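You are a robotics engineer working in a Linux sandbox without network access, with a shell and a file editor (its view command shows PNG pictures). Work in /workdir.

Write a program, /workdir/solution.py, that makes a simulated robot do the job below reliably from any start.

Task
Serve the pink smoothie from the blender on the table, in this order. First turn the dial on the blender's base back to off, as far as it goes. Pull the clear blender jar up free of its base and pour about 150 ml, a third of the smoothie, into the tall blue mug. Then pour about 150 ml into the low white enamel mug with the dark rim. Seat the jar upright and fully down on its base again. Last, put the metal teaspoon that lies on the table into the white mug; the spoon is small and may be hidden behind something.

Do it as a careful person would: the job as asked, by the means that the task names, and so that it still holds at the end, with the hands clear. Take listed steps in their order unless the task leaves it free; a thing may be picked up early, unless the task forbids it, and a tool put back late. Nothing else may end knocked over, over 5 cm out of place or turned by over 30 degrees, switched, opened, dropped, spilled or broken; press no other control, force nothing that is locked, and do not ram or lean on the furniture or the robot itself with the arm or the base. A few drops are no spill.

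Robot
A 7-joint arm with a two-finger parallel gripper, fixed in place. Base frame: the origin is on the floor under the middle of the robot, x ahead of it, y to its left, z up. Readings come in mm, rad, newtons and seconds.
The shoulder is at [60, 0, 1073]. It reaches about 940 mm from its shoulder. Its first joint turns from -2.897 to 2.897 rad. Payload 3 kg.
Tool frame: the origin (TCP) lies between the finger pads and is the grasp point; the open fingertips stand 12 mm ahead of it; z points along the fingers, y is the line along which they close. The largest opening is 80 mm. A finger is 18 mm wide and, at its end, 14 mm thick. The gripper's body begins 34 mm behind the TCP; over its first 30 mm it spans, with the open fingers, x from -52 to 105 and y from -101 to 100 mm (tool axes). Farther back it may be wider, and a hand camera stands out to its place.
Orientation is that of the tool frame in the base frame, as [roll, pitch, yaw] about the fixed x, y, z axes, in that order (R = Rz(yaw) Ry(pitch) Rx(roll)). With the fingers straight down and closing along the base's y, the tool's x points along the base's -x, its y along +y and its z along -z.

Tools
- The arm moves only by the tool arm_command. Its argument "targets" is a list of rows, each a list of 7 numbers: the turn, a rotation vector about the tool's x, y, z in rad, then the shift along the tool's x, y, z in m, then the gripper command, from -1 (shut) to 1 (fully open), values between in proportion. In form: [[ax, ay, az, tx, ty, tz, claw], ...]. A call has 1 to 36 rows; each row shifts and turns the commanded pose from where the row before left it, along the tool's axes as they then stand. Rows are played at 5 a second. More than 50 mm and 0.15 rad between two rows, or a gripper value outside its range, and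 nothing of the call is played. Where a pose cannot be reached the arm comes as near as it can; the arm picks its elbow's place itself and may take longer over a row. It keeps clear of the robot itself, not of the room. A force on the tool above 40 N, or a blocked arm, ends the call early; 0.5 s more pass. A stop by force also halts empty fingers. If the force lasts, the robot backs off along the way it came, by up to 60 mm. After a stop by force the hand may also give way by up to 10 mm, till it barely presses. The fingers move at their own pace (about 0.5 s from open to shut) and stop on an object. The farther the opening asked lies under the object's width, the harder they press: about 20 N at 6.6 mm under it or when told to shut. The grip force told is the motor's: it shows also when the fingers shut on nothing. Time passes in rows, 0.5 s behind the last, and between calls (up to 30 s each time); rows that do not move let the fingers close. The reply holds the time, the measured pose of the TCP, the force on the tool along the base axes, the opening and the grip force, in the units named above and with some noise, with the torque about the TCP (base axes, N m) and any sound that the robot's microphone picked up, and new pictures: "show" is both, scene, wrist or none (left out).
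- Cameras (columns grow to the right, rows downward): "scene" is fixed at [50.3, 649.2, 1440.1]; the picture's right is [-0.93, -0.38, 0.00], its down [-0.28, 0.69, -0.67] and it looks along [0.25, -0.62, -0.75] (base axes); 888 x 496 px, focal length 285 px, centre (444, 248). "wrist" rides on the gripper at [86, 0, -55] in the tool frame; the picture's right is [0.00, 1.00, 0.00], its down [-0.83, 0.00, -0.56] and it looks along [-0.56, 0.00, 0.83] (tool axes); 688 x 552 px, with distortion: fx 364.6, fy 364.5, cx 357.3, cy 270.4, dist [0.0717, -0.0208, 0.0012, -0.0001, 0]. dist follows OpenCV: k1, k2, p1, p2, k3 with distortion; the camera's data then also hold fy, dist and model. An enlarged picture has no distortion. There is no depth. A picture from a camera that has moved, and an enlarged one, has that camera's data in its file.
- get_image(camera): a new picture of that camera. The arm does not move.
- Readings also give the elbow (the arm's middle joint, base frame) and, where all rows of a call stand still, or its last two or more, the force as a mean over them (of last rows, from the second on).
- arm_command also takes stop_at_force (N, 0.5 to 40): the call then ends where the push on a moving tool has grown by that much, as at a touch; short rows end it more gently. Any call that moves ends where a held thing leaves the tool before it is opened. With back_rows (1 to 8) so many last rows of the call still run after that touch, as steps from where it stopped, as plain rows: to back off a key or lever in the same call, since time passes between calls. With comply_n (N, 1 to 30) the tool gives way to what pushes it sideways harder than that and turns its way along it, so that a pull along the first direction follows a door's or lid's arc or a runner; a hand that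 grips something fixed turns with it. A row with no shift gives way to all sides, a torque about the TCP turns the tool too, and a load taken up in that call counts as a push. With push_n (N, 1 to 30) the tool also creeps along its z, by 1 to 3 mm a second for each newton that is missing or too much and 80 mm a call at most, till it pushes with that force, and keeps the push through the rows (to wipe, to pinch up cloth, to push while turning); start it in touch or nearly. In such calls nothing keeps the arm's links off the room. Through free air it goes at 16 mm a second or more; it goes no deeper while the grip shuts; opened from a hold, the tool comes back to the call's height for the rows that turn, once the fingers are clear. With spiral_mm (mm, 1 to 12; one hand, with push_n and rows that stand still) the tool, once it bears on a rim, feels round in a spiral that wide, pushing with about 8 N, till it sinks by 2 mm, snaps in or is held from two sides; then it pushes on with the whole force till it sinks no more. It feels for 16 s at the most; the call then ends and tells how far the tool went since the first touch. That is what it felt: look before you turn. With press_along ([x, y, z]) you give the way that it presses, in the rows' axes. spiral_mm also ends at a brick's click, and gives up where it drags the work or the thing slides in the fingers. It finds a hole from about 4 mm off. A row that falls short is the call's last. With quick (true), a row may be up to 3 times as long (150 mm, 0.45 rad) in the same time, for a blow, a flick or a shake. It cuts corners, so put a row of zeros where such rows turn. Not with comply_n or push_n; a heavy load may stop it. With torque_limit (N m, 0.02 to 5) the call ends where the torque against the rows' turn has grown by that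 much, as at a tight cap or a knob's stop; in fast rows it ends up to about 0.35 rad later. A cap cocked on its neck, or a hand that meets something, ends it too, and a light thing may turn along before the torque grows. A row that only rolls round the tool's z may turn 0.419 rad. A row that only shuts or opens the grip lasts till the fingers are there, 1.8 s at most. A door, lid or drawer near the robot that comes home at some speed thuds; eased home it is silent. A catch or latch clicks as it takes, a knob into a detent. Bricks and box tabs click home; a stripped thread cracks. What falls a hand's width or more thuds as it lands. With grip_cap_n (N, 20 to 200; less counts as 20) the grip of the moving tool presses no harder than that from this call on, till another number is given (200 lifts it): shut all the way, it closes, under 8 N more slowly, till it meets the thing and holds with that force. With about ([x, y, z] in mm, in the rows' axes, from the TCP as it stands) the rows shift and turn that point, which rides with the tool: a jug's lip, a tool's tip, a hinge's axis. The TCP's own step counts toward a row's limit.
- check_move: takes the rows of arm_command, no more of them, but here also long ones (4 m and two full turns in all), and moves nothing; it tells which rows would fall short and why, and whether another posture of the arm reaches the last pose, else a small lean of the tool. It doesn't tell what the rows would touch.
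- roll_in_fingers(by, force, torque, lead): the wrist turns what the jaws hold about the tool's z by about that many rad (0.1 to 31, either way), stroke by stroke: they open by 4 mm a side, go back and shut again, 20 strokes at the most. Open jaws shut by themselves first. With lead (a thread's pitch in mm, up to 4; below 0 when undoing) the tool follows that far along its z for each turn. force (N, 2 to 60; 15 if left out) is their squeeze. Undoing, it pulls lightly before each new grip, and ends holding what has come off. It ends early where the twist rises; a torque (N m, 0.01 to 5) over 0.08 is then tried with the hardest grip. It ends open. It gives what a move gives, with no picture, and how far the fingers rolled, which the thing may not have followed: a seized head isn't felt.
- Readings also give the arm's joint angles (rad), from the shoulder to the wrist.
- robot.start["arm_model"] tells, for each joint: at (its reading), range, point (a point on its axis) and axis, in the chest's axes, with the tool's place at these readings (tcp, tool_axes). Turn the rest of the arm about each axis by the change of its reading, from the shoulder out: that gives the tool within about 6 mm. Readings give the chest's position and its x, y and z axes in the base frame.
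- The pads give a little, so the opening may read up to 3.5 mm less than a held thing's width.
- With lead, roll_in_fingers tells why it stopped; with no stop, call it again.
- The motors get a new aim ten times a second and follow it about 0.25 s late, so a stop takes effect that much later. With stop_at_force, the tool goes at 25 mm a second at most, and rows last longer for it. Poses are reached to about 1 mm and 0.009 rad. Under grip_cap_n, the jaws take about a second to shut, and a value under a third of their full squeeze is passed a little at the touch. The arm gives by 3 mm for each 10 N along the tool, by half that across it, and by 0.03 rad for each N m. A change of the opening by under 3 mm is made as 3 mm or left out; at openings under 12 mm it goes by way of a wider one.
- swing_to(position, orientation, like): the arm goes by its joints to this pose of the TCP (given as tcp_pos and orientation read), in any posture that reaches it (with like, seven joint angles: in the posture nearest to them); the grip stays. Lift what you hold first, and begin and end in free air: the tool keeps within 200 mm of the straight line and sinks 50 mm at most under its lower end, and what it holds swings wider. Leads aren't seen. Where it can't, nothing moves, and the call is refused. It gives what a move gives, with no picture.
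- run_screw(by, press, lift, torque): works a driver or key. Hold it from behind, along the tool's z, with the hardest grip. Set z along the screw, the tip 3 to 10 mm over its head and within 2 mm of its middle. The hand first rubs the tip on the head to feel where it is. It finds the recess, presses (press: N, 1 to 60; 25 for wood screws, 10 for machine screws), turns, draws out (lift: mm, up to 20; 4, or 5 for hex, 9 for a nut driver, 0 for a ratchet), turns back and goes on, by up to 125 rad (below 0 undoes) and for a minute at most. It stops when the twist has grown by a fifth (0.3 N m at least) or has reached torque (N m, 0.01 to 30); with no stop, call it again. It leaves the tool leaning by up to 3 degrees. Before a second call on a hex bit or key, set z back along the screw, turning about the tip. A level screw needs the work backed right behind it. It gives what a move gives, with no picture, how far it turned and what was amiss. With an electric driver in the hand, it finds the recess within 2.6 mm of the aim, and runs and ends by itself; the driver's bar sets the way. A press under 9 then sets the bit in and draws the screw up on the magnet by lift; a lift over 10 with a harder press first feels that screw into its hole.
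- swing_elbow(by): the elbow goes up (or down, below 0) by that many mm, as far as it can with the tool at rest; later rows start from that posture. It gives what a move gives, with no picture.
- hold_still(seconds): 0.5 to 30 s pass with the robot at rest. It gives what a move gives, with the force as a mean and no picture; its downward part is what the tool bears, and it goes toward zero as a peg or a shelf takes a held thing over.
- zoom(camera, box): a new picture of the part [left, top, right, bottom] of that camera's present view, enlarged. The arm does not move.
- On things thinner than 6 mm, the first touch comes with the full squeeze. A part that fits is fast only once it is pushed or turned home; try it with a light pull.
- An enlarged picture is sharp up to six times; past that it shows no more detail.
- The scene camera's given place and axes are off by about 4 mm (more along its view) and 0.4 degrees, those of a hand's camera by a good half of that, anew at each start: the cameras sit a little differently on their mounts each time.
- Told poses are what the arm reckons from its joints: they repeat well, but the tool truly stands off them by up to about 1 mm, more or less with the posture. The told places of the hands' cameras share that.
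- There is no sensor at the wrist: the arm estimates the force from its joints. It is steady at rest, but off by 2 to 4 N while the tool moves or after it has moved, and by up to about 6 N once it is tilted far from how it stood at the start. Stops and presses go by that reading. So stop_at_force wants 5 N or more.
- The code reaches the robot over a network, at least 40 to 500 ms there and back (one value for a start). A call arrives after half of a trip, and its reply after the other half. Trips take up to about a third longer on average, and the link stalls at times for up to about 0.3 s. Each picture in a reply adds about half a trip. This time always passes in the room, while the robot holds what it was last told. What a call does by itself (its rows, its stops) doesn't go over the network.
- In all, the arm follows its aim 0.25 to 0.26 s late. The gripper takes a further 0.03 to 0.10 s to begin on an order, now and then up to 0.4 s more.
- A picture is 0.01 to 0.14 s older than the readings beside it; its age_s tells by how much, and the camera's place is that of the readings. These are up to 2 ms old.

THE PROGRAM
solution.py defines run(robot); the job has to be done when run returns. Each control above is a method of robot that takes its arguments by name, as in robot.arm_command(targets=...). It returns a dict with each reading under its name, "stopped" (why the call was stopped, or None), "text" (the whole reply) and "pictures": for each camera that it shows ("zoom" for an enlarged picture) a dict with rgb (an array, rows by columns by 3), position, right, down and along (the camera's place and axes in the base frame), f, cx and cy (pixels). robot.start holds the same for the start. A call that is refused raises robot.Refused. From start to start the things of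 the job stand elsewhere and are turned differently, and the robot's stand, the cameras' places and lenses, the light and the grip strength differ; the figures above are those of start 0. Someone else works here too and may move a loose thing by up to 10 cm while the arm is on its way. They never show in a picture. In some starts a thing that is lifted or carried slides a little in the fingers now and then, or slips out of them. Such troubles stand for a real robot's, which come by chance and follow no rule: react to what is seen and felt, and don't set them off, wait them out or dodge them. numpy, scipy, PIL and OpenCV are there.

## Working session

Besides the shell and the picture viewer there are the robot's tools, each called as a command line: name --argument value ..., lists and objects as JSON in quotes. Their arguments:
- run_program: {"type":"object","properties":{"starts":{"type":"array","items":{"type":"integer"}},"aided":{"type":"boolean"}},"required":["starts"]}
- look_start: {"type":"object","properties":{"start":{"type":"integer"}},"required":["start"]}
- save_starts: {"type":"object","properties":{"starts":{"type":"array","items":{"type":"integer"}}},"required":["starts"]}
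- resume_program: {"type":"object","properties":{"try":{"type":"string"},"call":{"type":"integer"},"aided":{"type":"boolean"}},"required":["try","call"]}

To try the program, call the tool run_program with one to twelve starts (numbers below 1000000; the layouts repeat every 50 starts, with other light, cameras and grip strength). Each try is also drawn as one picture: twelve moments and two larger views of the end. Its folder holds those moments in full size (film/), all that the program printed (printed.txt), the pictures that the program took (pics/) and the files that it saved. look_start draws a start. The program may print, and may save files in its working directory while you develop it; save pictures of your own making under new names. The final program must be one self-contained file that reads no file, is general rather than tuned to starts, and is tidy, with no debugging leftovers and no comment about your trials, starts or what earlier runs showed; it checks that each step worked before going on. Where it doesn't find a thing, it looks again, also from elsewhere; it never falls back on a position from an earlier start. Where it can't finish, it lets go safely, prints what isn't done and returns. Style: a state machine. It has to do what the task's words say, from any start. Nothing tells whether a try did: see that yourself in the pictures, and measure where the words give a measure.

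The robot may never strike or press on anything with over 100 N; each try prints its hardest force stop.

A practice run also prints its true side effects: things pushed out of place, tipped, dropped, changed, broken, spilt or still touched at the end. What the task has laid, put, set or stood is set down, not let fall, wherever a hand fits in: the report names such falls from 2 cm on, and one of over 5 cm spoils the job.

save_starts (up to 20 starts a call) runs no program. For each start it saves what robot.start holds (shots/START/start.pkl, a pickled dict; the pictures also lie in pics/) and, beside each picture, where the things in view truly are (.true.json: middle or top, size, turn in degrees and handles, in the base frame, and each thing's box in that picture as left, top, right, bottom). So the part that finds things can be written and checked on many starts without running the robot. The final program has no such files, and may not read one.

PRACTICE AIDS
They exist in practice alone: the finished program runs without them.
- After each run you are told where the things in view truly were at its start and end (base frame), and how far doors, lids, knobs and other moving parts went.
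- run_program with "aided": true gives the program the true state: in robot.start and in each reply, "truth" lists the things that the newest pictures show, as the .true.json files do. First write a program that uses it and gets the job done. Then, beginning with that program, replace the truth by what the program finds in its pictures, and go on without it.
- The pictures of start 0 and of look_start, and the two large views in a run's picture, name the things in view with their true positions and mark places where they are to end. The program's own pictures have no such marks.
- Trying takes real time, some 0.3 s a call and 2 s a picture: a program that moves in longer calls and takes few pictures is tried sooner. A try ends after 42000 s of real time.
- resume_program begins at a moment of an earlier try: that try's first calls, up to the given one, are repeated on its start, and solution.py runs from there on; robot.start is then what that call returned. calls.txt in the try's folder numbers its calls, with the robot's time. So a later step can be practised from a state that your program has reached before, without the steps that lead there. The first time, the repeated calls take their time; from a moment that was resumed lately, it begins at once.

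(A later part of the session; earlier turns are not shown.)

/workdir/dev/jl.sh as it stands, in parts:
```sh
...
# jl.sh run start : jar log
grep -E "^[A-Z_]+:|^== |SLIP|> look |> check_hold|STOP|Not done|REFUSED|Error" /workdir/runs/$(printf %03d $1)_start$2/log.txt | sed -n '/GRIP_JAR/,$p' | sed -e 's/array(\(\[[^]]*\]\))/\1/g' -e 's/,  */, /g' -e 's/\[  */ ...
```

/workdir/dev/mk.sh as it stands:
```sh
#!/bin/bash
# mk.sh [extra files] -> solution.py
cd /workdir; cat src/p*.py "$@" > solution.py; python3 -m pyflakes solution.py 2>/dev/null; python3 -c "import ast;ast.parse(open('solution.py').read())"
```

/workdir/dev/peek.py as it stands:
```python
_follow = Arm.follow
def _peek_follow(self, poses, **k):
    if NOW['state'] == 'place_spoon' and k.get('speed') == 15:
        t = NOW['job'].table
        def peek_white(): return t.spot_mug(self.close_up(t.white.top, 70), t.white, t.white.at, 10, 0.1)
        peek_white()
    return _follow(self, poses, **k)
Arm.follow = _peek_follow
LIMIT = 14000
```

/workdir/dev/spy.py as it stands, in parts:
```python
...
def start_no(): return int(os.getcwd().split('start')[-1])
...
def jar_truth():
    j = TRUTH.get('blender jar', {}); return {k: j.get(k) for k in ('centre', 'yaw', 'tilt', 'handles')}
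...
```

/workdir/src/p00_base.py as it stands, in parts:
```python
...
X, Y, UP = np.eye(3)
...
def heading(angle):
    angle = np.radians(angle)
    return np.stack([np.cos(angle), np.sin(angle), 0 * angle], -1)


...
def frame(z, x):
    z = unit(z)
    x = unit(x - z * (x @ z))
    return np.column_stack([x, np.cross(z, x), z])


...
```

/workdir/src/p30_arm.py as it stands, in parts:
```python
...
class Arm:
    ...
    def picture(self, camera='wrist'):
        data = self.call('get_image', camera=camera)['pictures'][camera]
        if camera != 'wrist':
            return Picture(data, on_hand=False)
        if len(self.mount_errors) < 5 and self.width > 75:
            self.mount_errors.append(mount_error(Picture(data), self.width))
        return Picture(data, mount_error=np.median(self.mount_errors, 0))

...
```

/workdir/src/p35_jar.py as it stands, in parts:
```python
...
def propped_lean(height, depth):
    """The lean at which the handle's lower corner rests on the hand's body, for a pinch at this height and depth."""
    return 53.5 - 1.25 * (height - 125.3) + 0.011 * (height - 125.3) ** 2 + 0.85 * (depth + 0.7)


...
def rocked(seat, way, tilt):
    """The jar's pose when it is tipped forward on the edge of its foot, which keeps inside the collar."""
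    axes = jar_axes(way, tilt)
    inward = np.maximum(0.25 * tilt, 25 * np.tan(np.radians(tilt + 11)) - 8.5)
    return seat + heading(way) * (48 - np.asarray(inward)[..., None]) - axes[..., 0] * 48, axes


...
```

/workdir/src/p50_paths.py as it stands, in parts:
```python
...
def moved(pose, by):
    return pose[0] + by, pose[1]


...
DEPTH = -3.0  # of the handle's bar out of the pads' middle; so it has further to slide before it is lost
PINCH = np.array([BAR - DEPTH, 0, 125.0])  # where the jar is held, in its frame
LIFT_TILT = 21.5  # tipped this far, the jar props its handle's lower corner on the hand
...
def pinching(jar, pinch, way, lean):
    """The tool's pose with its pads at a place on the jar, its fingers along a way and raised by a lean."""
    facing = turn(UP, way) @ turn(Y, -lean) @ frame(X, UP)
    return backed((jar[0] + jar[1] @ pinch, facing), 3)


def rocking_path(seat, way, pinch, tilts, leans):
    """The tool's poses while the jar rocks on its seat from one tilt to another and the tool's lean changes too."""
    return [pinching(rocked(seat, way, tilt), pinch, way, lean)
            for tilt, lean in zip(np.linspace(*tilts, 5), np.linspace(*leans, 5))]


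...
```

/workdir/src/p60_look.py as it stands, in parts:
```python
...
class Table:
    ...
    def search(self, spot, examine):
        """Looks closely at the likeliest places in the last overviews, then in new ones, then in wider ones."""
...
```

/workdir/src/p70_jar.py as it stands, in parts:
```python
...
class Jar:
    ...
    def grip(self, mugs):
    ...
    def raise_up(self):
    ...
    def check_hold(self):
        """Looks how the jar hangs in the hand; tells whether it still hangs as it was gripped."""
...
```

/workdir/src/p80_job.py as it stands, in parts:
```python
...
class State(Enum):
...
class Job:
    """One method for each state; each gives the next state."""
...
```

```bash
cd /workdir; for s in 562 200; do echo "--- $s"; grep -E "grip force|check_hold \(|^== |^[A-Z_]+:|STOP" runs/026_start$s/log.txt | sed -n '/GRIP_JAR/,$p' | python3 -c "
import sys,re
for l in sys.stdin:
    m=re.search(r'check_hold \((.*?), array\(\[(.*?)\]\), array\(\[(.*?)\]\).*centre.: \[(.*?)\].*tilt.: (\d+)',l)
    if m: print('     ',m.group(1)[3:8],m.group(2).replace(' ',''),'low/tilt',m.group(3).replace(' ','').split(',')[2::2],'true',m.group(4).split(',')[2],m.group(5))
    else: print(l.strip()[:150])
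"; done
```

```text
--- 562
== GRIP_JAR 28.5
== LIFT_JAR 49.8
> grip force 38.0
      True_ 126.6,-0.2,-3.3,-1.,-0.3,0.1 low/tilt ['135.9', '19.6'] true  1021.0 19
      True_ 126.,-0.3,-2.8,-0.7,-0.5,0.2 low/tilt ['140.6', '20.3'] true  1026.0 20
      True_ 126.4,-0.7,-2.,1.8,-0.7,0.3 low/tilt ['154.6', '18.8'] true  1040.0 19
      True_ 126.5,-0.9,-1.8,-0.6,-0.2,0.2 low/tilt ['162.6', '18.8'] true  1047.0 19
      True_ 126.7,-0.8,-1.7,-0.4,-0.4,0. low/tilt ['168.7', '19.6'] true  1055.0 19
      True_ 126.1,-0.4,-2.7,-0.5,-0.2,0. low/tilt ['177.5', '19.7'] true  1062.0 19
      True_ 126.5,-1.1,-1.6,-0.4,-0.3,0.2 low/tilt ['184.1', '19.7'] true  1069.0 19
      True_ 126.4,-0.4,-2.4,-0.5,-0.2,0. low/tilt ['192.4', '19.8'] true  1078.0 20
      True_ 126.1,-1.2,-1.6,-0.6,-0.1,-0.1 low/tilt ['200.3', '19.9'] true  1086.0 19
== SEAT_JAR 71.2
      True_ 126.8,-1.2,-1.2,-0.5,-0.,-0. low/tilt ['201.', '19.5'] true  1086.0 19
== RELEASE_JAR 80.9
== GRIP_JAR 87.8
== LIFT_JAR 107.8
> grip force 37.5
      True_ 126.8,-2.,-2.5,-1.6,0.,-0. low/tilt ['136.3', '18.9'] true  1021.0 19
      True_ 126.7,-1.5,-2.4,-1.3,-0.4,0.1 low/tilt ['144.', '18.5'] true  1028.0 18
      True_ 126.3,-0.8,-3.3,-1.6,-0.1,0. low/tilt ['158.3', '17.5'] true  1042.0 17
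      True_ 126.3,-0.7,-3.3,-1.6,-0.,-0. low/tilt ['164.', '18.'] true  1048.0 18
      True_ 126.,-0.4,-3.9,-1.7,0.2,-0.1 low/tilt ['169.7', '18.5'] true  1054.0 18
      True_ 126.4,-0.9,-3.,-1.5,-0.,-0.1 low/tilt ['178.8', '18.4'] true  1063.0 18
      True_ 126.4,-0.8,-3.1,-1.3,-0.5,0. low/tilt ['185.4', '18.7'] true  1070.0 18
      True_ 126.2,-0.9,-3.,-1.5,-0.2,0.1 low/tilt ['194.7', '18.8'] true  1079.0 18
      True_ 126.7,-1.2,-2.5,-1.4,-0.3,0. low/tilt ['202.6', '18.6'] true  1087.0 18
== SEAT_JAR 128.5
      True_ 126.4,-0.8,-3.,-1.6,-0.1,-0.1 low/tilt ['202.6', '18.5'] true  1087.0 18
== RELEASE_JAR 137.8
== GRIP_JAR 144.7
== LIFT_JAR 165.6
> grip force 37.0
      True_ 126.3,-1.1,-2.8,-1.1,0.2,-0.1 low/tilt ['136.3', '19.3'] true  1021.0 19
      True_ 126.4,-1.4,-2.,-0.9,0.1,-0.1 low/tilt ['143.4', '19.2'] true  1028.0 19
      True_ 126.5,-1.4,-1.9,-0.6,-0.3,0.1 low/tilt ['154.5', '18.8'] true  1039.0 19
      True_ 126.4,-1.1,-2.2,-0.4,-0.4,0.3 low/tilt ['160.6', '18.8'] true  1046.0 19
      True_ 126.3,-1.4,-1.9,-0.6,-0.2,-0. low/tilt ['168.6', '19.4'] true  1054.0 19
      True_ 125.8,-1.,-2.6,-0.4,-0.4,0.3 low/tilt ['177.9', '19.4'] true  1063.0 19
      True_ 126.1,-1.4,-1.9,-0.4,-0.4,0.2 low/tilt ['185.3', '19.4'] true  1070.0 19
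      True_ 126.,-1.3,-2.1,-0.6,-0.3,0.1 low/tilt ['192.7', '19.7'] true  1078.0 19
      True_ 126.1,-1.6,-1.7,-0.6,-0.1,-0.1 low/tilt ['200.9', '19.7'] true  1086.0 20
== SEAT_JAR 185.5
      True_ 126.2,-1.6,-1.6,-0.6,-0.2,0. low/tilt ['200.4', '19.8'] true  1086.0 20
== RELEASE_JAR 195.9
== CHECK_SERVINGS 202.7
--- 200
== GRIP_JAR 34.8
== LIFT_JAR 55.6
> grip force 43.0
      True_ 126.7,-2.,-1.5,-0.,-0.3,0.1 low/tilt ['136.2', '19.9'] true  1022.0 20
      True_ 125.7,-0.5,-3.1,0.,-0.5,0.3 low/tilt ['141.4', '20.3'] true  1027.0 20
      True_ 125.9,0.,-3.2,-0.1,-0.4,0.2 low/tilt ['154.3', '18.9'] true  1040.0 18
      True_ 126.9,-1.3,-1.1,0.1,0.,0.1 low/tilt ['162.2', '18.9'] true  1047.0 19
      True_ 126.2,-0.4,-2.5,-0.4,0.1,-0.2 low/tilt ['169.4', '19.3'] true  1054.0 19
      True_ 126.8,-1.3,-1.2,0.2,-0.1,0.1 low/tilt ['176.5', '19.7'] true  1062.0 20
      True_ 126.2,-0.4,-2.6,-0.4,0.2,-0.1 low/tilt ['185.4', '19.8'] true  1070.0 19
      True_ 126.9,-1.1,-1.3,0.2,-0.3,0.2 low/tilt ['192.2', '19.4'] true  1077.0 19
      True_ 126.1,-0.5,-2.4,0.,-0.3,0. low/tilt ['202.1', '19.7'] true  1087.0 19
== SEAT_JAR 80.7
      True_ 126.4,-1.2,-1.5,-0.2,0.1,-0.2 low/tilt ['201.5', '19.5'] true  1087.0 19
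== RELEASE_JAR 91.5
== GRIP_JAR 98.3
== LIFT_JAR 122.3
> grip force 43.1
      True_ 126.7,-0.3,-4.2,-1.1,-0.4,0. low/tilt ['135.4', '19.1'] true  1021.0 18
      True_ 126.1,-1.,-3.3,-0.7,-0.2,0.1 low/tilt ['142.7', '18.9'] true  1027.0 18
      True_ 126.1,-0.7,-3.3,-1.,-0.3,0.2 low/tilt ['160.6', '17.1'] true  1045.0 16
      True_ 126.5,-0.1,-3.8,-0.9,-0.4,0.2 low/tilt ['162.3', '18.2'] true  1047.0 18
      True_ 126.1,-0.5,-3.6,-0.8,-0.4,0.1 low/tilt ['171.3', '18.4'] true  1056.0 18
      True_ 126.1,0.4,-4.6,-1.,-0.5,0.1 low/tilt ['179.1', '18.4'] true  1064.0 18
      True_ 126.4,-0.1,-3.8,-0.7,-0.5,0.3 low/tilt ['185.7', '18.9'] true  1071.0 18
      True_ 125.9,-0.2,-4.,-0.8,-0.2,0.1 low/tilt ['194.3', '18.6'] true  1080.0 18
      True_ 126.6,-0.7,-2.9,-0.8,-0.2,0.1 low/tilt ['203.2', '18.6'] true  1088.0 18
== SEAT_JAR 145.7
      True_ 126.9,-1.4,-2.,-0.1,-0.6,0.4 low/tilt ['203.2', '18.5'] true  1088.0 18
== RELEASE_JAR 156.3
== GRIP_JAR 163.8
== LIFT_JAR 185.5
> grip force 43.2
      True_ 126.7,-1.8,-2.,0.1,-0.2,0. low/tilt ['136.2', '19.1'] true  1021.0 19
      True_ 126.2,-1.,-2.4,-0.1,-0.,0. low/tilt ['142.', '19.5'] true  1027.0 19
      True_ 126.3,-0.9,-2.4,0.3,-0.3,0.2 low/tilt ['154.9', '18.5'] true  1039.0 18
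      True_ 126.4,-1.1,-2.,0.3,-0.4,0.2 low/tilt ['160.8', '19.'] true  1046.0 19
      True_ 126.4,-0.9,-2.3,0.,-0.1,-0. low/tilt ['167.9', '19.1'] true  1053.0 19
      True_ 126.4,-1.1,-2.,0.4,-0.7,0.3 low/tilt ['176.4', '19.6'] true  1061.0 19
      True_ 126.3,-0.7,-2.4,0.4,-0.5,0.3 low/tilt ['184.7', '19.2'] true  1070.0 19
      True_ 126.5,-0.9,-2.1,0.3,-0.4,0.2 low/tilt ['191.5', '19.7'] true  1077.0 20
      True_ 126.5,-1.,-1.9,0.5,-0.6,0.4 low/tilt ['200.3', '19.7'] true  1085.0 20
== SEAT_JAR 209.6
      True_ 126.1,-0.8,-2.5,0.3,-0.5,0.2 low/tilt ['199.7', '19.8'] true  1085.0 20
#138 arm_command t219.1 real569 cpu0.0 rows8 p[ 412.1  528.6 1048.9] F[ 0.7  0.3 -2. ] w15.8 STOP stopped in row 5: the force on the tool changed by a
== LIFT_JAR 219.1
> grip force 43.2
      True_ 126.3,-0.1,-2.6,-0.2,-0.2,0.2 low/tilt ['137.', '19.9'] true  1022.0 20
      True_ 126.4,-0.5,-1.9,-0.2,-0.,0.1 low/tilt ['148.2', '19.5'] true  1033.0 19
      True_ 126.5,-1.1,-1.2,0.1,-0.2,0.2 low/tilt ['153.8', '19.6'] true  1039.0 20
      True_ 126.2,-0.5,-2.,-0.1,-0.4,0.1 low/tilt ['163.3', '19.8'] true  1048.0 20
      True_ 126.2,-0.1,-2.4,-0.3,0.,-0. low/tilt ['169.4', '20.4'] true  1055.0 20
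      True_ 126.2,-0.3,-2.1,-0.4,0.3,-0.1 low/tilt ['178.1', '19.9'] true  1064.0 20
      True_ 126.4,-0.5,-1.7,-0.3,0.2,-0. low/tilt ['186.8', '20.3'] true  1072.0 20
      True_ 126.3,-0.5,-1.8,-0.1,0.1,0.2 low/tilt ['193.3', '20.2'] true  1079.0 20
      True_ 126.3,-0.6,-1.6,-0.,-0.1,0.1 low/tilt ['202.7', '20.4'] true  1088.0 20
== SEAT_JAR 242.3
      True_ 126.,-0.3,-2.2,0.1,-0.4,0.2 low/tilt ['203.2', '20.4'] true  1089.0 20
== RELEASE_JAR 253.0
== CHECK_SERVINGS 260.5
```

```bash
cd /workdir; grep -n "lift" dev/e12.py dev/e11.py | cut -c1-260; cat runs/016_start200/log.txt | cut -c1-200 | head; cat runs/016_start200/calls.txt | cut -c1-160 | head -20; ls runs/015_start200; cut -c1-200 runs/015_start200/log.txt | head -40
```

```text
dev/e12.py:35:    a.go(a.p+UP*45+h*3,step=6); o,J,t=jar('lifted')
dev/e11.py:22:        a.path(arc,step=5); a.go(a.p+UP*35,step=6); a.go(a.p+UP*60,step=15); o,J,t=jar('lifted',hold(40)); top=(a.p,a.R)
  swing 2.2 qerr 0.233
  swing 4.4 qerr 0.021
shut 11.6 tilt 0.0 [ 32.1   0.6   0.1 127.6  -2.3] o [-2. -0. -0.] e 0.5 F [0.4, 1.1, 2.9] 15.8 43.2
STOP stopped in row 8: the held thing left the tool; the commanded pose is now the measured one
lifted 18.9 tilt 28.6 [ 60.1  -7.3  -0.7 146.3  28.4] o [-19.   2.  25.] e 0.6 F [-0.5, 0.3, 5.5] 0.0 33.0
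1 2.2 s swing_to
2 4.4 s swing_to
3 4.7 s get_image
4 5.1 s zoom
5 7.0 s arm_command
6 9.2 s arm_command
7 10.6 s arm_command
8 11.6 s arm_command
9 15.6 s arm_command
10 17.9 s arm_command
11 18.9 s arm_command
calls.txt
film.png
printed.txt
solution.py
timing.txtcut: runs/015_start200/log.txt: No such file or directory
```

```bash
cd /workdir; cut -c1-200 runs/015_start200/printed.txt | head -40; sed -n 25,40p dev/e12.py | cut -c1-250; sed -n 15,30p dev/e11.py | cut -c1-250
```

```text
  swing 2.1 qerr 0.215
  swing 4.3 qerr 0.03
== psi 0 z0 0
shut tilt 0.2 [ 2.800e+01  1.000e-01  0.000e+00  1.709e+02 -3.500e+00] o [-1. -0.  0.] e 0.7 F [-0.1, 1.0, 6.1] 15.8 43.2
lifted tilt 9.0 [ 37.   -1.7  -1.8 171.3  -3.2] o [  6.  -3. 108.] e 0.5 F [1.4, -1.1, -6.0] 16.0 43.2
36 tilt 42.3 [ 3.46e+01  1.00e-01  3.00e-01  1.71e+02 -2.40e+00] o [-98.  41. 127.] e 0.3 F [1.5, 0.2, -7.1] 16.0 43.5
46 tilt 52.2 [ 3.430e+01  1.000e-01  8.000e-01  1.716e+02 -3.100e+00] o [-128.   56.  136.] e 0.4 F [2.7, 1.7, -7.0] 16.0 43.3
52 tilt 58.2 [ 3.410e+01 -1.000e-01  1.000e-01  1.717e+02 -2.700e+00] o [-146.   62.  145.] e 0.3 F [0.9, 1.2, -7.2] 16.0 43.2
back tilt 15.1 [ 43.3  -2.   -2.5 176.4   6.8] o [-6. -2. 93.] e 0.5 F [1.6, 1.6, -5.5] 15.8 43.1
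seated tilt 2.1 [ 34.9  -1.6  -1.3 177.8   6.2] o [ 1. -3.  1.] e 0.3 F [-0.6, 2.4, 6.4] 15.8 42.8
== psi 0 z0 3
shut tilt 0.1 [ 2.790e+01 -2.000e-01  1.000e-01  1.696e+02  6.000e-01] o [ 1. -0. -0.] e 0.4 F [0.9, -0.2, 4.0] 16.0 43.0
STOP stopped in row 4: the held thing left the tool; the commanded pose is now the measured one
lifted tilt 0.0 [ 2.810e+01 -5.800e+00  1.000e-01  2.798e+02 -3.700e+01] o [-3.  1. -0.] e 0.4 F [1.0, 0.9, 4.6] 0.0 33.2
36 tilt 0.0 [-7.800e+00 -6.100e+00  3.000e-01  3.081e+02 -3.720e+01] o [-3.  1. -0.] e 0.4 F [2.5, 1.7, 2.5] 0.0 33.0
46 tilt 0.0 [-1.780e+01 -5.600e+00 -1.000e-01  3.074e+02 -3.720e+01] o [-3.  1. -0.] e 0.5 F [2.3, 0.7, 2.6] 0.0 33.1
52 tilt 0.0 [-2.380e+01 -5.700e+00  3.000e-01  3.068e+02 -3.680e+01] o [-3.  1. -0.] e 0.5 F [1.6, 1.3, 2.8] 0.0 32.9
back tilt 0.0 [ 2.790e+01 -5.700e+00 -1.000e-01  2.808e+02 -3.680e+01] o [-3.  1. -0.] e 0.4 F [-0.5, 0.7, 3.0] 0.0 32.8
seated tilt 0.0 [ 15.5 -11.4  -0.  280.8  -2.3] o [-3.  1. -0.] e 0.4 F [1.6, 0.2, 3.2] 0.0 33.0
== psi 35 z0 3
shut tilt 0.1 [ 2.810e+01  3.480e+01 -1.000e-01  1.703e+02 -3.400e+00] o [-3.  0. -0.] e 0.4 F [-1.0, 2.8, 5.6] 16.0 43.9
lifted tilt 8.9 [ 37.6  33.5  -1.7 169.4  -0.6] o [  6.  -1. 109.] e 0.4 F [0.3, -0.3, -5.2] 16.2 43.0
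36 tilt 43.0 [ 35.6  33.9  -0.7 169.3  -1.6] o [-103.   36.  128.] e 0.3 F [-0.3, 0.6, -5.8] 16.2 43.0
46 tilt 53.9 [ 34.5  34.5   0.2 169.2  -2.4] o [-137.   46.  138.] e 0.5 F [1.0, 1.1, -7.2] 16.2 42.5
52 tilt 53.8 [ 28.1  33.4  -1.6 169.8   1. ] o [-133.   55.  136.] e 0.4 F [1.8, 2.2, -7.9] 16.2 43.3
back tilt 9.2 [ 37.9  35.   -2.1 169.6   0.6] o [  5.  -7. 108.] e 0.7 F [-0.4, 0.4, -5.3] 16.2 43.1
seated tilt 2.1 [ 29.5  33.4  -0.4 169.    0.7] o [-4. -3.  2.] e 0.3 F [-1.3, -1.7, 7.9] 16.2 42.8
    def jar(tag,rows=1):
        nonlocal H
        a.grip((a.claw+1)*40,rows,show='wrist'); j=a.truth['blender jar']; l=a.last
        J0=a.R@H[1].T; o,J,e=true_jar(j,a.p-J0@H[0],J0); t=np.degrees(np.arccos(J[2,2])); H=((a.p-o)@J,J.T@a.R)
        print(tag,l['clock'],'tilt %.1f'%t,in_hand(o,J,a.p,a.R),'o',(o-S).round(),'e %.1f'%e,'F',l['wrist_force'],l['grip_width'],l['finger_force'],flush=True)
        rec.append((tag,l['pictures']['wrist'],(o,J,a.p,a.R))); pickle.dump(rec,open('rec.pkl','wb'))
        return o,J,t
    a.go(G+h*50,R,step=20,claw=0); a.go(G,R,step=10,hold=1); a.grip(0,2); jar('shut')
    tp=rel-b0
    a.path([tool_at(*pivot_pose(S,-22,t),hold(b0+t)) for t in np.linspace(0,tp,5)[1:]],step=5)
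    a.go(a.p+UP*45+h*3,step=6); o,J,t=jar('lifted')
    if t>33 or a.last['grip_width']<10: return
    kup=k=lipkey(o,-22,t)
    def tool(x):
        J=jar_frame(x[3],x[4]); return tool_at(x[:3]-J@LIP,J,H)
    def to(*ks,hold=0,**kw):
    for psi,z0 in ((0,0),(0,3),(35,3)):
        print('== psi',psi,'z0',z0)
        j=a.truth['blender jar']; az=j['yaw']-30; zg=170
        hold=lambda rel:grip_pose(rel,psi,zg,z0)
        G,R=tool_at(S,jar_frame(az,0),hold(28)); back=-unit(R[:,2]*[1,1,0])
        a.go(G+back*50,R,step=20,claw=0); a.go(G,R,step=10,hold=1); a.grip(0,2); jar('shut',hold(28))
        arc=[tool_at(*pivot_pose(S,az,t),hold(28+t)) for t in (4,8,12)]
        a.path(arc,step=5); a.go(a.p+UP*35,step=6); a.go(a.p+UP*60,step=15); o,J,t=jar('lifted',hold(40)); top=(a.p,a.R)
        if t>25: return
        ax=jar_frame(az,0)[:,1]
        for d in (36,46,52):
            a.go(top[0]+UP*30,rot(ax,np.radians(d))@top[1],turn=.1 if d<40 else .03); o,J,t=jar(d,hold(40),2)
        a.go(*top,turn=.06); o,J,t=jar('back',hold(40))
        H=((a.p-o)@J,J.T@a.R); rel,ps,_,z,_=in_hand(o,J,a.p,a.R)
        o2,J2=pivot_pose(S,az,12)
        a.go(*tool_at(o2+UP*35+h*3,J2,H),step=15); a.go(*tool_at(o2+UP*2+h*3,J2,H),step=10,stop_at_force=15)
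```

```bash
cd /workdir; cat > dev/fall.py <<'E'
Job.find_mugs = (lambda f: lambda self: (f(self), State.GRIP_JAR)[1])(Job.find_mugs)
VARIANTS = [(21.5,12,45),(21.5,12,65),(21.5,24,65),(12,5,45),(12,5,65),(12,18,65),(5,5,65),(5,18,65)]
def lift_path(seat, way, lean, tilt=0.0):
    T, B, H = VARIANTS[start_no() // 50 - 30]
    last = max(tilt, LIFT_TILT); prop = propped_lean(PINCH[2], DEPTH)
    rocking = rocking_path(seat, way, PINCH, (tilt, last), (lean, prop - last))
    back = -heading(way)
    beside = seat + back * 207 + UP * 185, frame(-back, UP)
    top = pinching(rocked(seat, way, T), PINCH, way, prop - T)
    return [beside, moved(rocking[0], back * 45), *rocking, moved(top, back * B + UP * H)]
def _lift(self):
    jar, arm = self.jar, self.arm
    jar.raise_up(); jar.check_hold()
    arm.grip(21, rows=2); arm.picture('scene'); arm.picture()
    print('   > FELL', VARIANTS[start_no() // 50 - 30], jar_truth())
    return State.END
Job.lift_jar = _lift
LIMIT = 1500
E
dev/mk.sh dev/spy.py dev/fall.py
```

```text
(no output)
```

run_program --starts '[1511,1561,1611,1661,1711,1761,1811,1861]' --aided true

```text
start 1511: the program ran to its end; ended at 60 s after 39 calls; force stops 0; side effects: napkin ring tipped; spilled 444 ml or g; napkin ring was pushed out of place; napkin ring was pushed out of place; clear bag was pushed out of place; something was spilt; picture: runs/027_start1511/film.png
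truly, at the start (base frame, mm): blender dial middle [413.0, -502.0, 821.0], turned to 60.0 degrees (shut 0.0, open 60.0); blender jar middle [498.0, -476.0, 1006.0], turned -82.0 degrees; tall mug middle [299.0, -341.0, 823.0], turned 170.0 degrees; enamel mug middle [679.0, -317.0, 800.0], turned -49.0 degrees; coffee spoon middle [421.0, -261.0, 767.0], turned -178.0 degrees; casserole lid middle [15.0, -535.0, 919.0], turned -90.0 degrees; clear wrap middle [100.0, -336.0, 763.0], its own corners [[0.0, -254.0, 760.0], [-18.0, -387.0, 761.0], [199.0, -419.0, 760.0], [218.0, -284.0, 762.0]], 97% lying open; glass casserole middle [15.0, -535.0, 828.0], turned -90.0 degrees
truly, at the end (base frame, mm): blender dial middle [413.0, -502.0, 821.0], turned to 60.0 degrees (shut 0.0, open 60.0); blender jar middle [392.0, -635.0, 906.0], turned -4.0 degrees; tall mug middle [299.0, -341.0, 823.0], turned 170.0 degrees; enamel mug middle [679.0, -317.0, 800.0], turned -49.0 degrees; coffee spoon middle [421.0, -261.0, 767.0], turned -178.0 degrees; blender paddle middle [451.0, -581.0, 950.0], turned to -0.0 degrees (shut 0.0, open 360.0); cordless blender middle [500.0, -490.0, 838.0], turned -82.0 degrees; white cap middle [715.0, -685.0, 1029.0], turned -70.0 degrees; lid middle [515.0, -765.0, 988.0], turned -40.0 degrees; blender lid middle [710.0, -485.0, 777.0], turned -90.0 degrees; gallon jug middle [727.0, -680.0, 891.0], turned -70.0 degrees; vinegar bottle middle [515.0, -765.0, 876.0], turned -40.0 degrees; clear bag middle [407.0, -678.0, 790.0]
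truly, parts that move: blender dial turns from 0 (shut) to 60 (open) degrees: 60 at the start, 60 to 60 on the way, 60 at the end; blender paddle turns from 0 (shut) to 360 (open) degrees: 0 at the start, 0 to 0 on the way, -0 at the end

start 1561: the program ran to its end; ended at 52 s after 38 calls; force stops 0; side effects: table spice tipped; table spice tipped; napkin ring tipped; table spice/cap on the floor; spilled 422 ml or g; clear tub was pushed out of place; picture: runs/027_start1561/film.png
truly, at the start (base frame, mm): blender dial middle [413.0, -502.0, 821.0], turned to 60.0 degrees (shut 0.0, open 60.0); blender jar middle [498.0, -476.0, 1006.0], turned -82.0 degrees; tall mug middle [299.0, -341.0, 823.0], turned 170.0 degrees; enamel mug middle [679.0, -317.0, 800.0], turned -49.0 degrees; blender seat top [500.0, -490.0, 895.0], turned -82.0 degrees; coffee spoon middle [421.0, -261.0, 767.0], turned -178.0 degrees; cordless blender middle [500.0, -490.0, 838.0], turned -82.0 degrees
truly, at the end (base frame, mm): blender jar middle [253.0, -633.0, 851.0], turned 167.0 degrees; enamel mug middle [679.0, -317.0, 800.0], turned -49.0 degrees; coffee spoon middle [421.0, -261.0, 767.0], turned -178.0 degrees; cordless blender middle [502.0, -489.0, 838.0], turned -82.0 degrees; white cap middle [715.0, -685.0, 1029.0], turned -70.0 degrees; lid middle [515.0, -765.0, 988.0], turned -40.0 degrees; gallon jug middle [727.0, -681.0, 891.0], turned -70.0 degrees; blender lid middle [710.0, -485.0, 777.0], turned -90.0 degrees; vinegar bottle middle [515.0, -765.0, 876.0], turned -40.0 degrees
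truly, parts that move: blender dial turns from 0 (shut) to 60 (open) degrees: 60 at the start, 60 to 60 on the way, 60 at the end

start 1611: the program ran to its end; ended at 54 s after 39 calls; force stops 0; side effects: napkin ring tipped; spilled 410 ml or g; napkin ring was pushed out of place; napkin ring was pushed out of place; clear bag was pushed out of place; something was spilt; picture: runs/027_start1611/film.png
truly, at the start (base frame, mm): blender dial middle [413.0, -502.0, 821.0], turned to 60.0 degrees (shut 0.0, open 60.0); blender jar middle [498.0, -476.0, 1006.0], turned -82.0 degrees; tall mug middle [299.0, -341.0, 823.0], turned 170.0 degrees; enamel mug middle [679.0, -317.0, 800.0], turned -49.0 degrees; coffee spoon middle [421.0, -261.0, 767.0], turned -178.0 degrees; casserole lid middle [15.0, -535.0, 919.0], turned -90.0 degrees
truly, at the end (base frame, mm): blender dial middle [413.0, -502.0, 821.0], turned to 60.0 degrees (shut 0.0, open 60.0); blender jar middle [469.0, -653.0, 879.0], turned 141.0 degrees; tall mug middle [299.0, -341.0, 823.0], turned 170.0 degrees; enamel mug middle [679.0, -317.0, 800.0], turned -49.0 degrees; blender seat top [500.0, -490.0, 895.0], turned -82.0 degrees; coffee spoon middle [421.0, -261.0, 767.0], turned -178.0 degrees; cordless blender middle [500.0, -490.0, 838.0], turned -82.0 degrees; white cap middle [715.0, -685.0, 1029.0], turned -70.0 degrees; lid middle [517.0, -768.0, 989.0], turned -41.0 degrees; blender lid middle [710.0, -485.0, 777.0], turned -90.0 degrees; gallon jug middle [727.0, -680.0, 891.0], turned -70.0 degrees; vinegar bottle middle [516.0, -766.0, 877.0], turned -41.0 degrees
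truly, parts that move: blender dial turns from 0 (shut) to 60 (open) degrees: 60 at the start, 60 to 60 on the way, 60 at the end

start 1661: the program ran to its end; ended at 56 s after 39 calls; force stops 0; side effects: blender jar is still touched; picture: runs/027_start1661/film.png
truly, at the start (base frame, mm): blender dial middle [413.0, -502.0, 821.0], turned to 60.0 degrees (shut 0.0, open 60.0); blender jar middle [498.0, -476.0, 1006.0], turned -82.0 degrees; tall mug middle [299.0, -341.0, 823.0], turned 170.0 degrees; enamel mug middle [679.0, -317.0, 800.0], turned -49.0 degrees; coffee spoon middle [421.0, -261.0, 767.0], turned -178.0 degrees; casserole lid middle [15.0, -535.0, 919.0], turned -90.0 degrees; glass casserole middle [15.0, -535.0, 828.0], turned -90.0 degrees; ribbed baking dish middle [-5.0, -540.0, 799.0], turned -88.0 degrees
truly, at the end (base frame, mm): blender dial middle [413.0, -502.0, 821.0], turned to 60.0 degrees (shut 0.0, open 60.0); blender jar middle [480.0, -507.0, 1023.0], turned -80.0 degrees; tall mug middle [299.0, -341.0, 823.0], turned 170.0 degrees; enamel mug middle [679.0, -317.0, 800.0], turned -49.0 degrees; blender seat top [500.0, -490.0, 895.0], turned -82.0 degrees; coffee spoon middle [421.0, -261.0, 767.0], turned -178.0 degrees; cordless blender middle [500.0, -490.0, 838.0], turned -82.0 degrees; white cap middle [715.0, -685.0, 1029.0], turned -70.0 degrees; lid middle [515.0, -765.0, 988.0], turned -40.0 degrees; blender lid middle [710.0, -485.0, 777.0], turned -90.0 degrees; gallon jug middle [727.0, -680.0, 891.0], turned -70.0 degrees; clear bag middle [425.0, -665.0, 808.0]; vinegar bottle middle [515.0, -765.0, 876.0], turned -40.0 degrees
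truly, parts that move: blender dial turns from 0 (shut) to 60 (open) degrees: 60 at the start, 60 to 60 on the way, 60 at the end

start 1711: the program ran to its end; ended at 51 s after 38 calls; force stops 0; side effects: spilled 434 ml or g; napkin ring was pushed out of place; napkin ring was pushed out of place; clear bag was pushed out of place; something was spilt; picture: runs/027_start1711/film.png
truly, at the start (base frame, mm): blender dial middle [413.0, -502.0, 821.0], turned to 60.0 degrees (shut 0.0, open 60.0); blender jar middle [498.0, -476.0, 1006.0], turned -82.0 degrees; tall mug middle [299.0, -341.0, 823.0], turned 170.0 degrees; enamel mug middle [679.0, -317.0, 800.0], turned -49.0 degrees; coffee spoon middle [421.0, -261.0, 767.0], turned -178.0 degrees; cordless blender middle [500.0, -490.0, 838.0], turned -82.0 degrees
truly, at the end (base frame, mm): blender jar middle [407.0, -614.0, 941.0], turned 6.0 degrees; enamel mug middle [679.0, -317.0, 800.0], turned -49.0 degrees; coffee spoon middle [421.0, -261.0, 767.0], turned -178.0 degrees; blender paddle middle [447.0, -565.0, 1006.0], turned to -0.0 degrees (shut 0.0, open 360.0); cordless blender middle [500.0, -490.0, 838.0], turned -82.0 degrees; white cap middle [715.0, -685.0, 1029.0], turned -70.0 degrees; lid middle [515.0, -765.0, 988.0], turned -40.0 degrees; blender lid middle [710.0, -485.0, 777.0], turned -90.0 degrees; gallon jug middle [727.0, -680.0, 891.0], turned -70.0 degrees; vinegar bottle middle [515.0, -765.0, 876.0], turned -40.0 degrees
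truly, parts that move: blender dial turns from 0 (shut) to 60 (open) degrees: 60 at the start, 60 to 60 on the way, 60 at the end; blender paddle turns from 0 (shut) to 360 (open) degrees: 0 at the start, 0 to 0 on the way, -0 at the end

start 1761: the program ran to its end; ended at 58 s after 40 calls; force stops 0; side effects: napkin ring tipped; spilled 344 ml or g; napkin ring was pushed out of place; napkin ring was pushed out of place; clear bag was pushed out of place; something was spilt; picture: runs/027_start1761/film.png
truly, at the start (base frame, mm): blender dial middle [413.0, -502.0, 821.0], turned to 60.0 degrees (shut 0.0, open 60.0); blender jar middle [498.0, -476.0, 1006.0], turned -82.0 degrees; tall mug middle [299.0, -341.0, 823.0], turned 170.0 degrees; enamel mug middle [679.0, -317.0, 800.0], turned -49.0 degrees; coffee spoon middle [421.0, -261.0, 767.0], turned -178.0 degrees; casserole lid middle [15.0, -535.0, 919.0], turned -90.0 degrees
truly, at the end (base frame, mm): blender dial middle [413.0, -502.0, 821.0], turned to 60.0 degrees (shut 0.0, open 60.0); blender jar middle [465.0, -689.0, 870.0], turned -173.0 degrees; tall mug middle [299.0, -341.0, 823.0], turned 170.0 degrees; enamel mug middle [679.0, -317.0, 800.0], turned -49.0 degrees; coffee spoon middle [421.0, -261.0, 767.0], turned -178.0 degrees; cordless blender middle [500.0, -490.0, 838.0], turned -82.0 degrees; white cap middle [715.0, -685.0, 1029.0], turned -70.0 degrees; lid middle [519.0, -775.0, 989.0], turned -38.0 degrees; blender lid middle [710.0, -485.0, 777.0], turned -90.0 degrees; gallon jug middle [727.0, -680.0, 891.0], turned -70.0 degrees; vinegar bottle middle [517.0, -771.0, 877.0], turned -38.0 degrees
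truly, parts that move: blender dial turns from 0 (shut) to 60 (open) degrees: 60 at the start, 60 to 60 on the way, 60 at the end

start 1811: the program ran to its end; ended at 62 s after 39 calls; force stops 0; side effects: napkin ring tipped; spilled 432 ml or g; clear bag was pushed out of place; something was spilt; picture: runs/027_start1811/film.png
truly, at the start (base frame, mm): blender dial middle [413.0, -502.0, 821.0], turned to 60.0 degrees (shut 0.0, open 60.0); blender jar middle [498.0, -476.0, 1006.0], turned -82.0 degrees; tall mug middle [299.0, -341.0, 823.0], turned 170.0 degrees; enamel mug middle [679.0, -317.0, 800.0], turned -49.0 degrees; blender seat top [500.0, -490.0, 895.0], turned -82.0 degrees; coffee spoon middle [421.0, -261.0, 767.0], turned -178.0 degrees; casserole lid middle [15.0, -535.0, 919.0], turned -90.0 degrees; clear wrap middle [100.0, -336.0, 763.0], its own corners [[0.0, -254.0, 760.0], [-18.0, -387.0, 761.0], [199.0, -419.0, 760.0], [218.0, -284.0, 762.0]], 97% lying open; glass casserole middle [15.0, -535.0, 828.0], turned -90.0 degrees; ribbed baking dish middle [-5.0, -540.0, 799.0], turned -88.0 degrees
truly, at the end (base frame, mm): blender dial middle [413.0, -502.0, 821.0], turned to 60.0 degrees (shut 0.0, open 60.0); blender jar middle [235.0, -565.0, 812.0], turned -5.0 degrees; tall mug middle [299.0, -341.0, 823.0], turned 170.0 degrees; enamel mug middle [679.0, -317.0, 800.0], turned -49.0 degrees; blender seat top [500.0, -490.0, 895.0], turned -82.0 degrees; coffee spoon middle [421.0, -261.0, 767.0], turned -178.0 degrees; cordless blender middle [500.0, -490.0, 838.0], turned -82.0 degrees; white cap middle [715.0, -685.0, 1029.0], turned -70.0 degrees; blender lid middle [710.0, -485.0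, 777.0], turned -90.0 degrees; gallon jug middle [727.0, -680.0, 891.0], turned -70.0 degrees; vinegar bottle middle [515.0, -765.0, 876.0], turned -40.0 degrees
truly, parts that move: blender dial turns from 0 (shut) to 60 (open) degrees: 60 at the start, 60 to 60 on the way, 60 at the end

start 1861: the program ran to its end; ended at 59 s after 39 calls; force stops 0; side effects: vinegar tipped; spilled 397 ml or g; vinegar was pushed out of place; blender jar was dropped, not set down; something was spilt; picture: runs/027_start1861/film.png
truly, at the start (base frame, mm): blender dial middle [413.0, -502.0, 821.0], turned to 60.0 degrees (shut 0.0, open 60.0); blender jar middle [498.0, -476.0, 1006.0], turned -82.0 degrees; tall mug middle [299.0, -341.0, 823.0], turned 170.0 degrees; enamel mug middle [679.0, -317.0, 800.0], turned -49.0 degrees; coffee spoon middle [421.0, -261.0, 767.0], turned -178.0 degrees; casserole lid middle [15.0, -535.0, 919.0], turned -90.0 degrees
truly, at the end (base frame, mm): blender dial middle [413.0, -501.0, 821.0], turned to 60.0 degrees (shut 0.0, open 60.0); blender jar middle [517.0, -685.0, 871.0], turned 77.0 degrees; tall mug middle [299.0, -341.0, 823.0], turned 170.0 degrees; enamel mug middle [679.0, -317.0, 800.0], turned -49.0 degrees; coffee spoon middle [421.0, -261.0, 767.0], turned -178.0 degrees; cordless blender middle [500.0, -489.0, 838.0], turned -82.0 degrees; white cap middle [715.0, -685.0, 1029.0], turned -70.0 degrees; blender lid middle [710.0, -485.0, 777.0], turned -90.0 degrees; gallon jug middle [727.0, -680.0, 891.0], turned -70.0 degrees; napkin ring middle [418.0, -626.0, 777.0], turned -99.0 degrees; clear bag middle [405.0, -651.0, 804.0]; napkin ring middle [402.0, -671.0, 777.0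], turned -94.0 degrees
truly, parts that move: blender dial turns from 0 (shut) to 60 (open) degrees: 60 at the start, 60 to 60 on the way, 60 at the end
```

```bash
cd /workdir
dev/mk.sh dev/spy.py dev/peek.py
```

```text
(no output)
```

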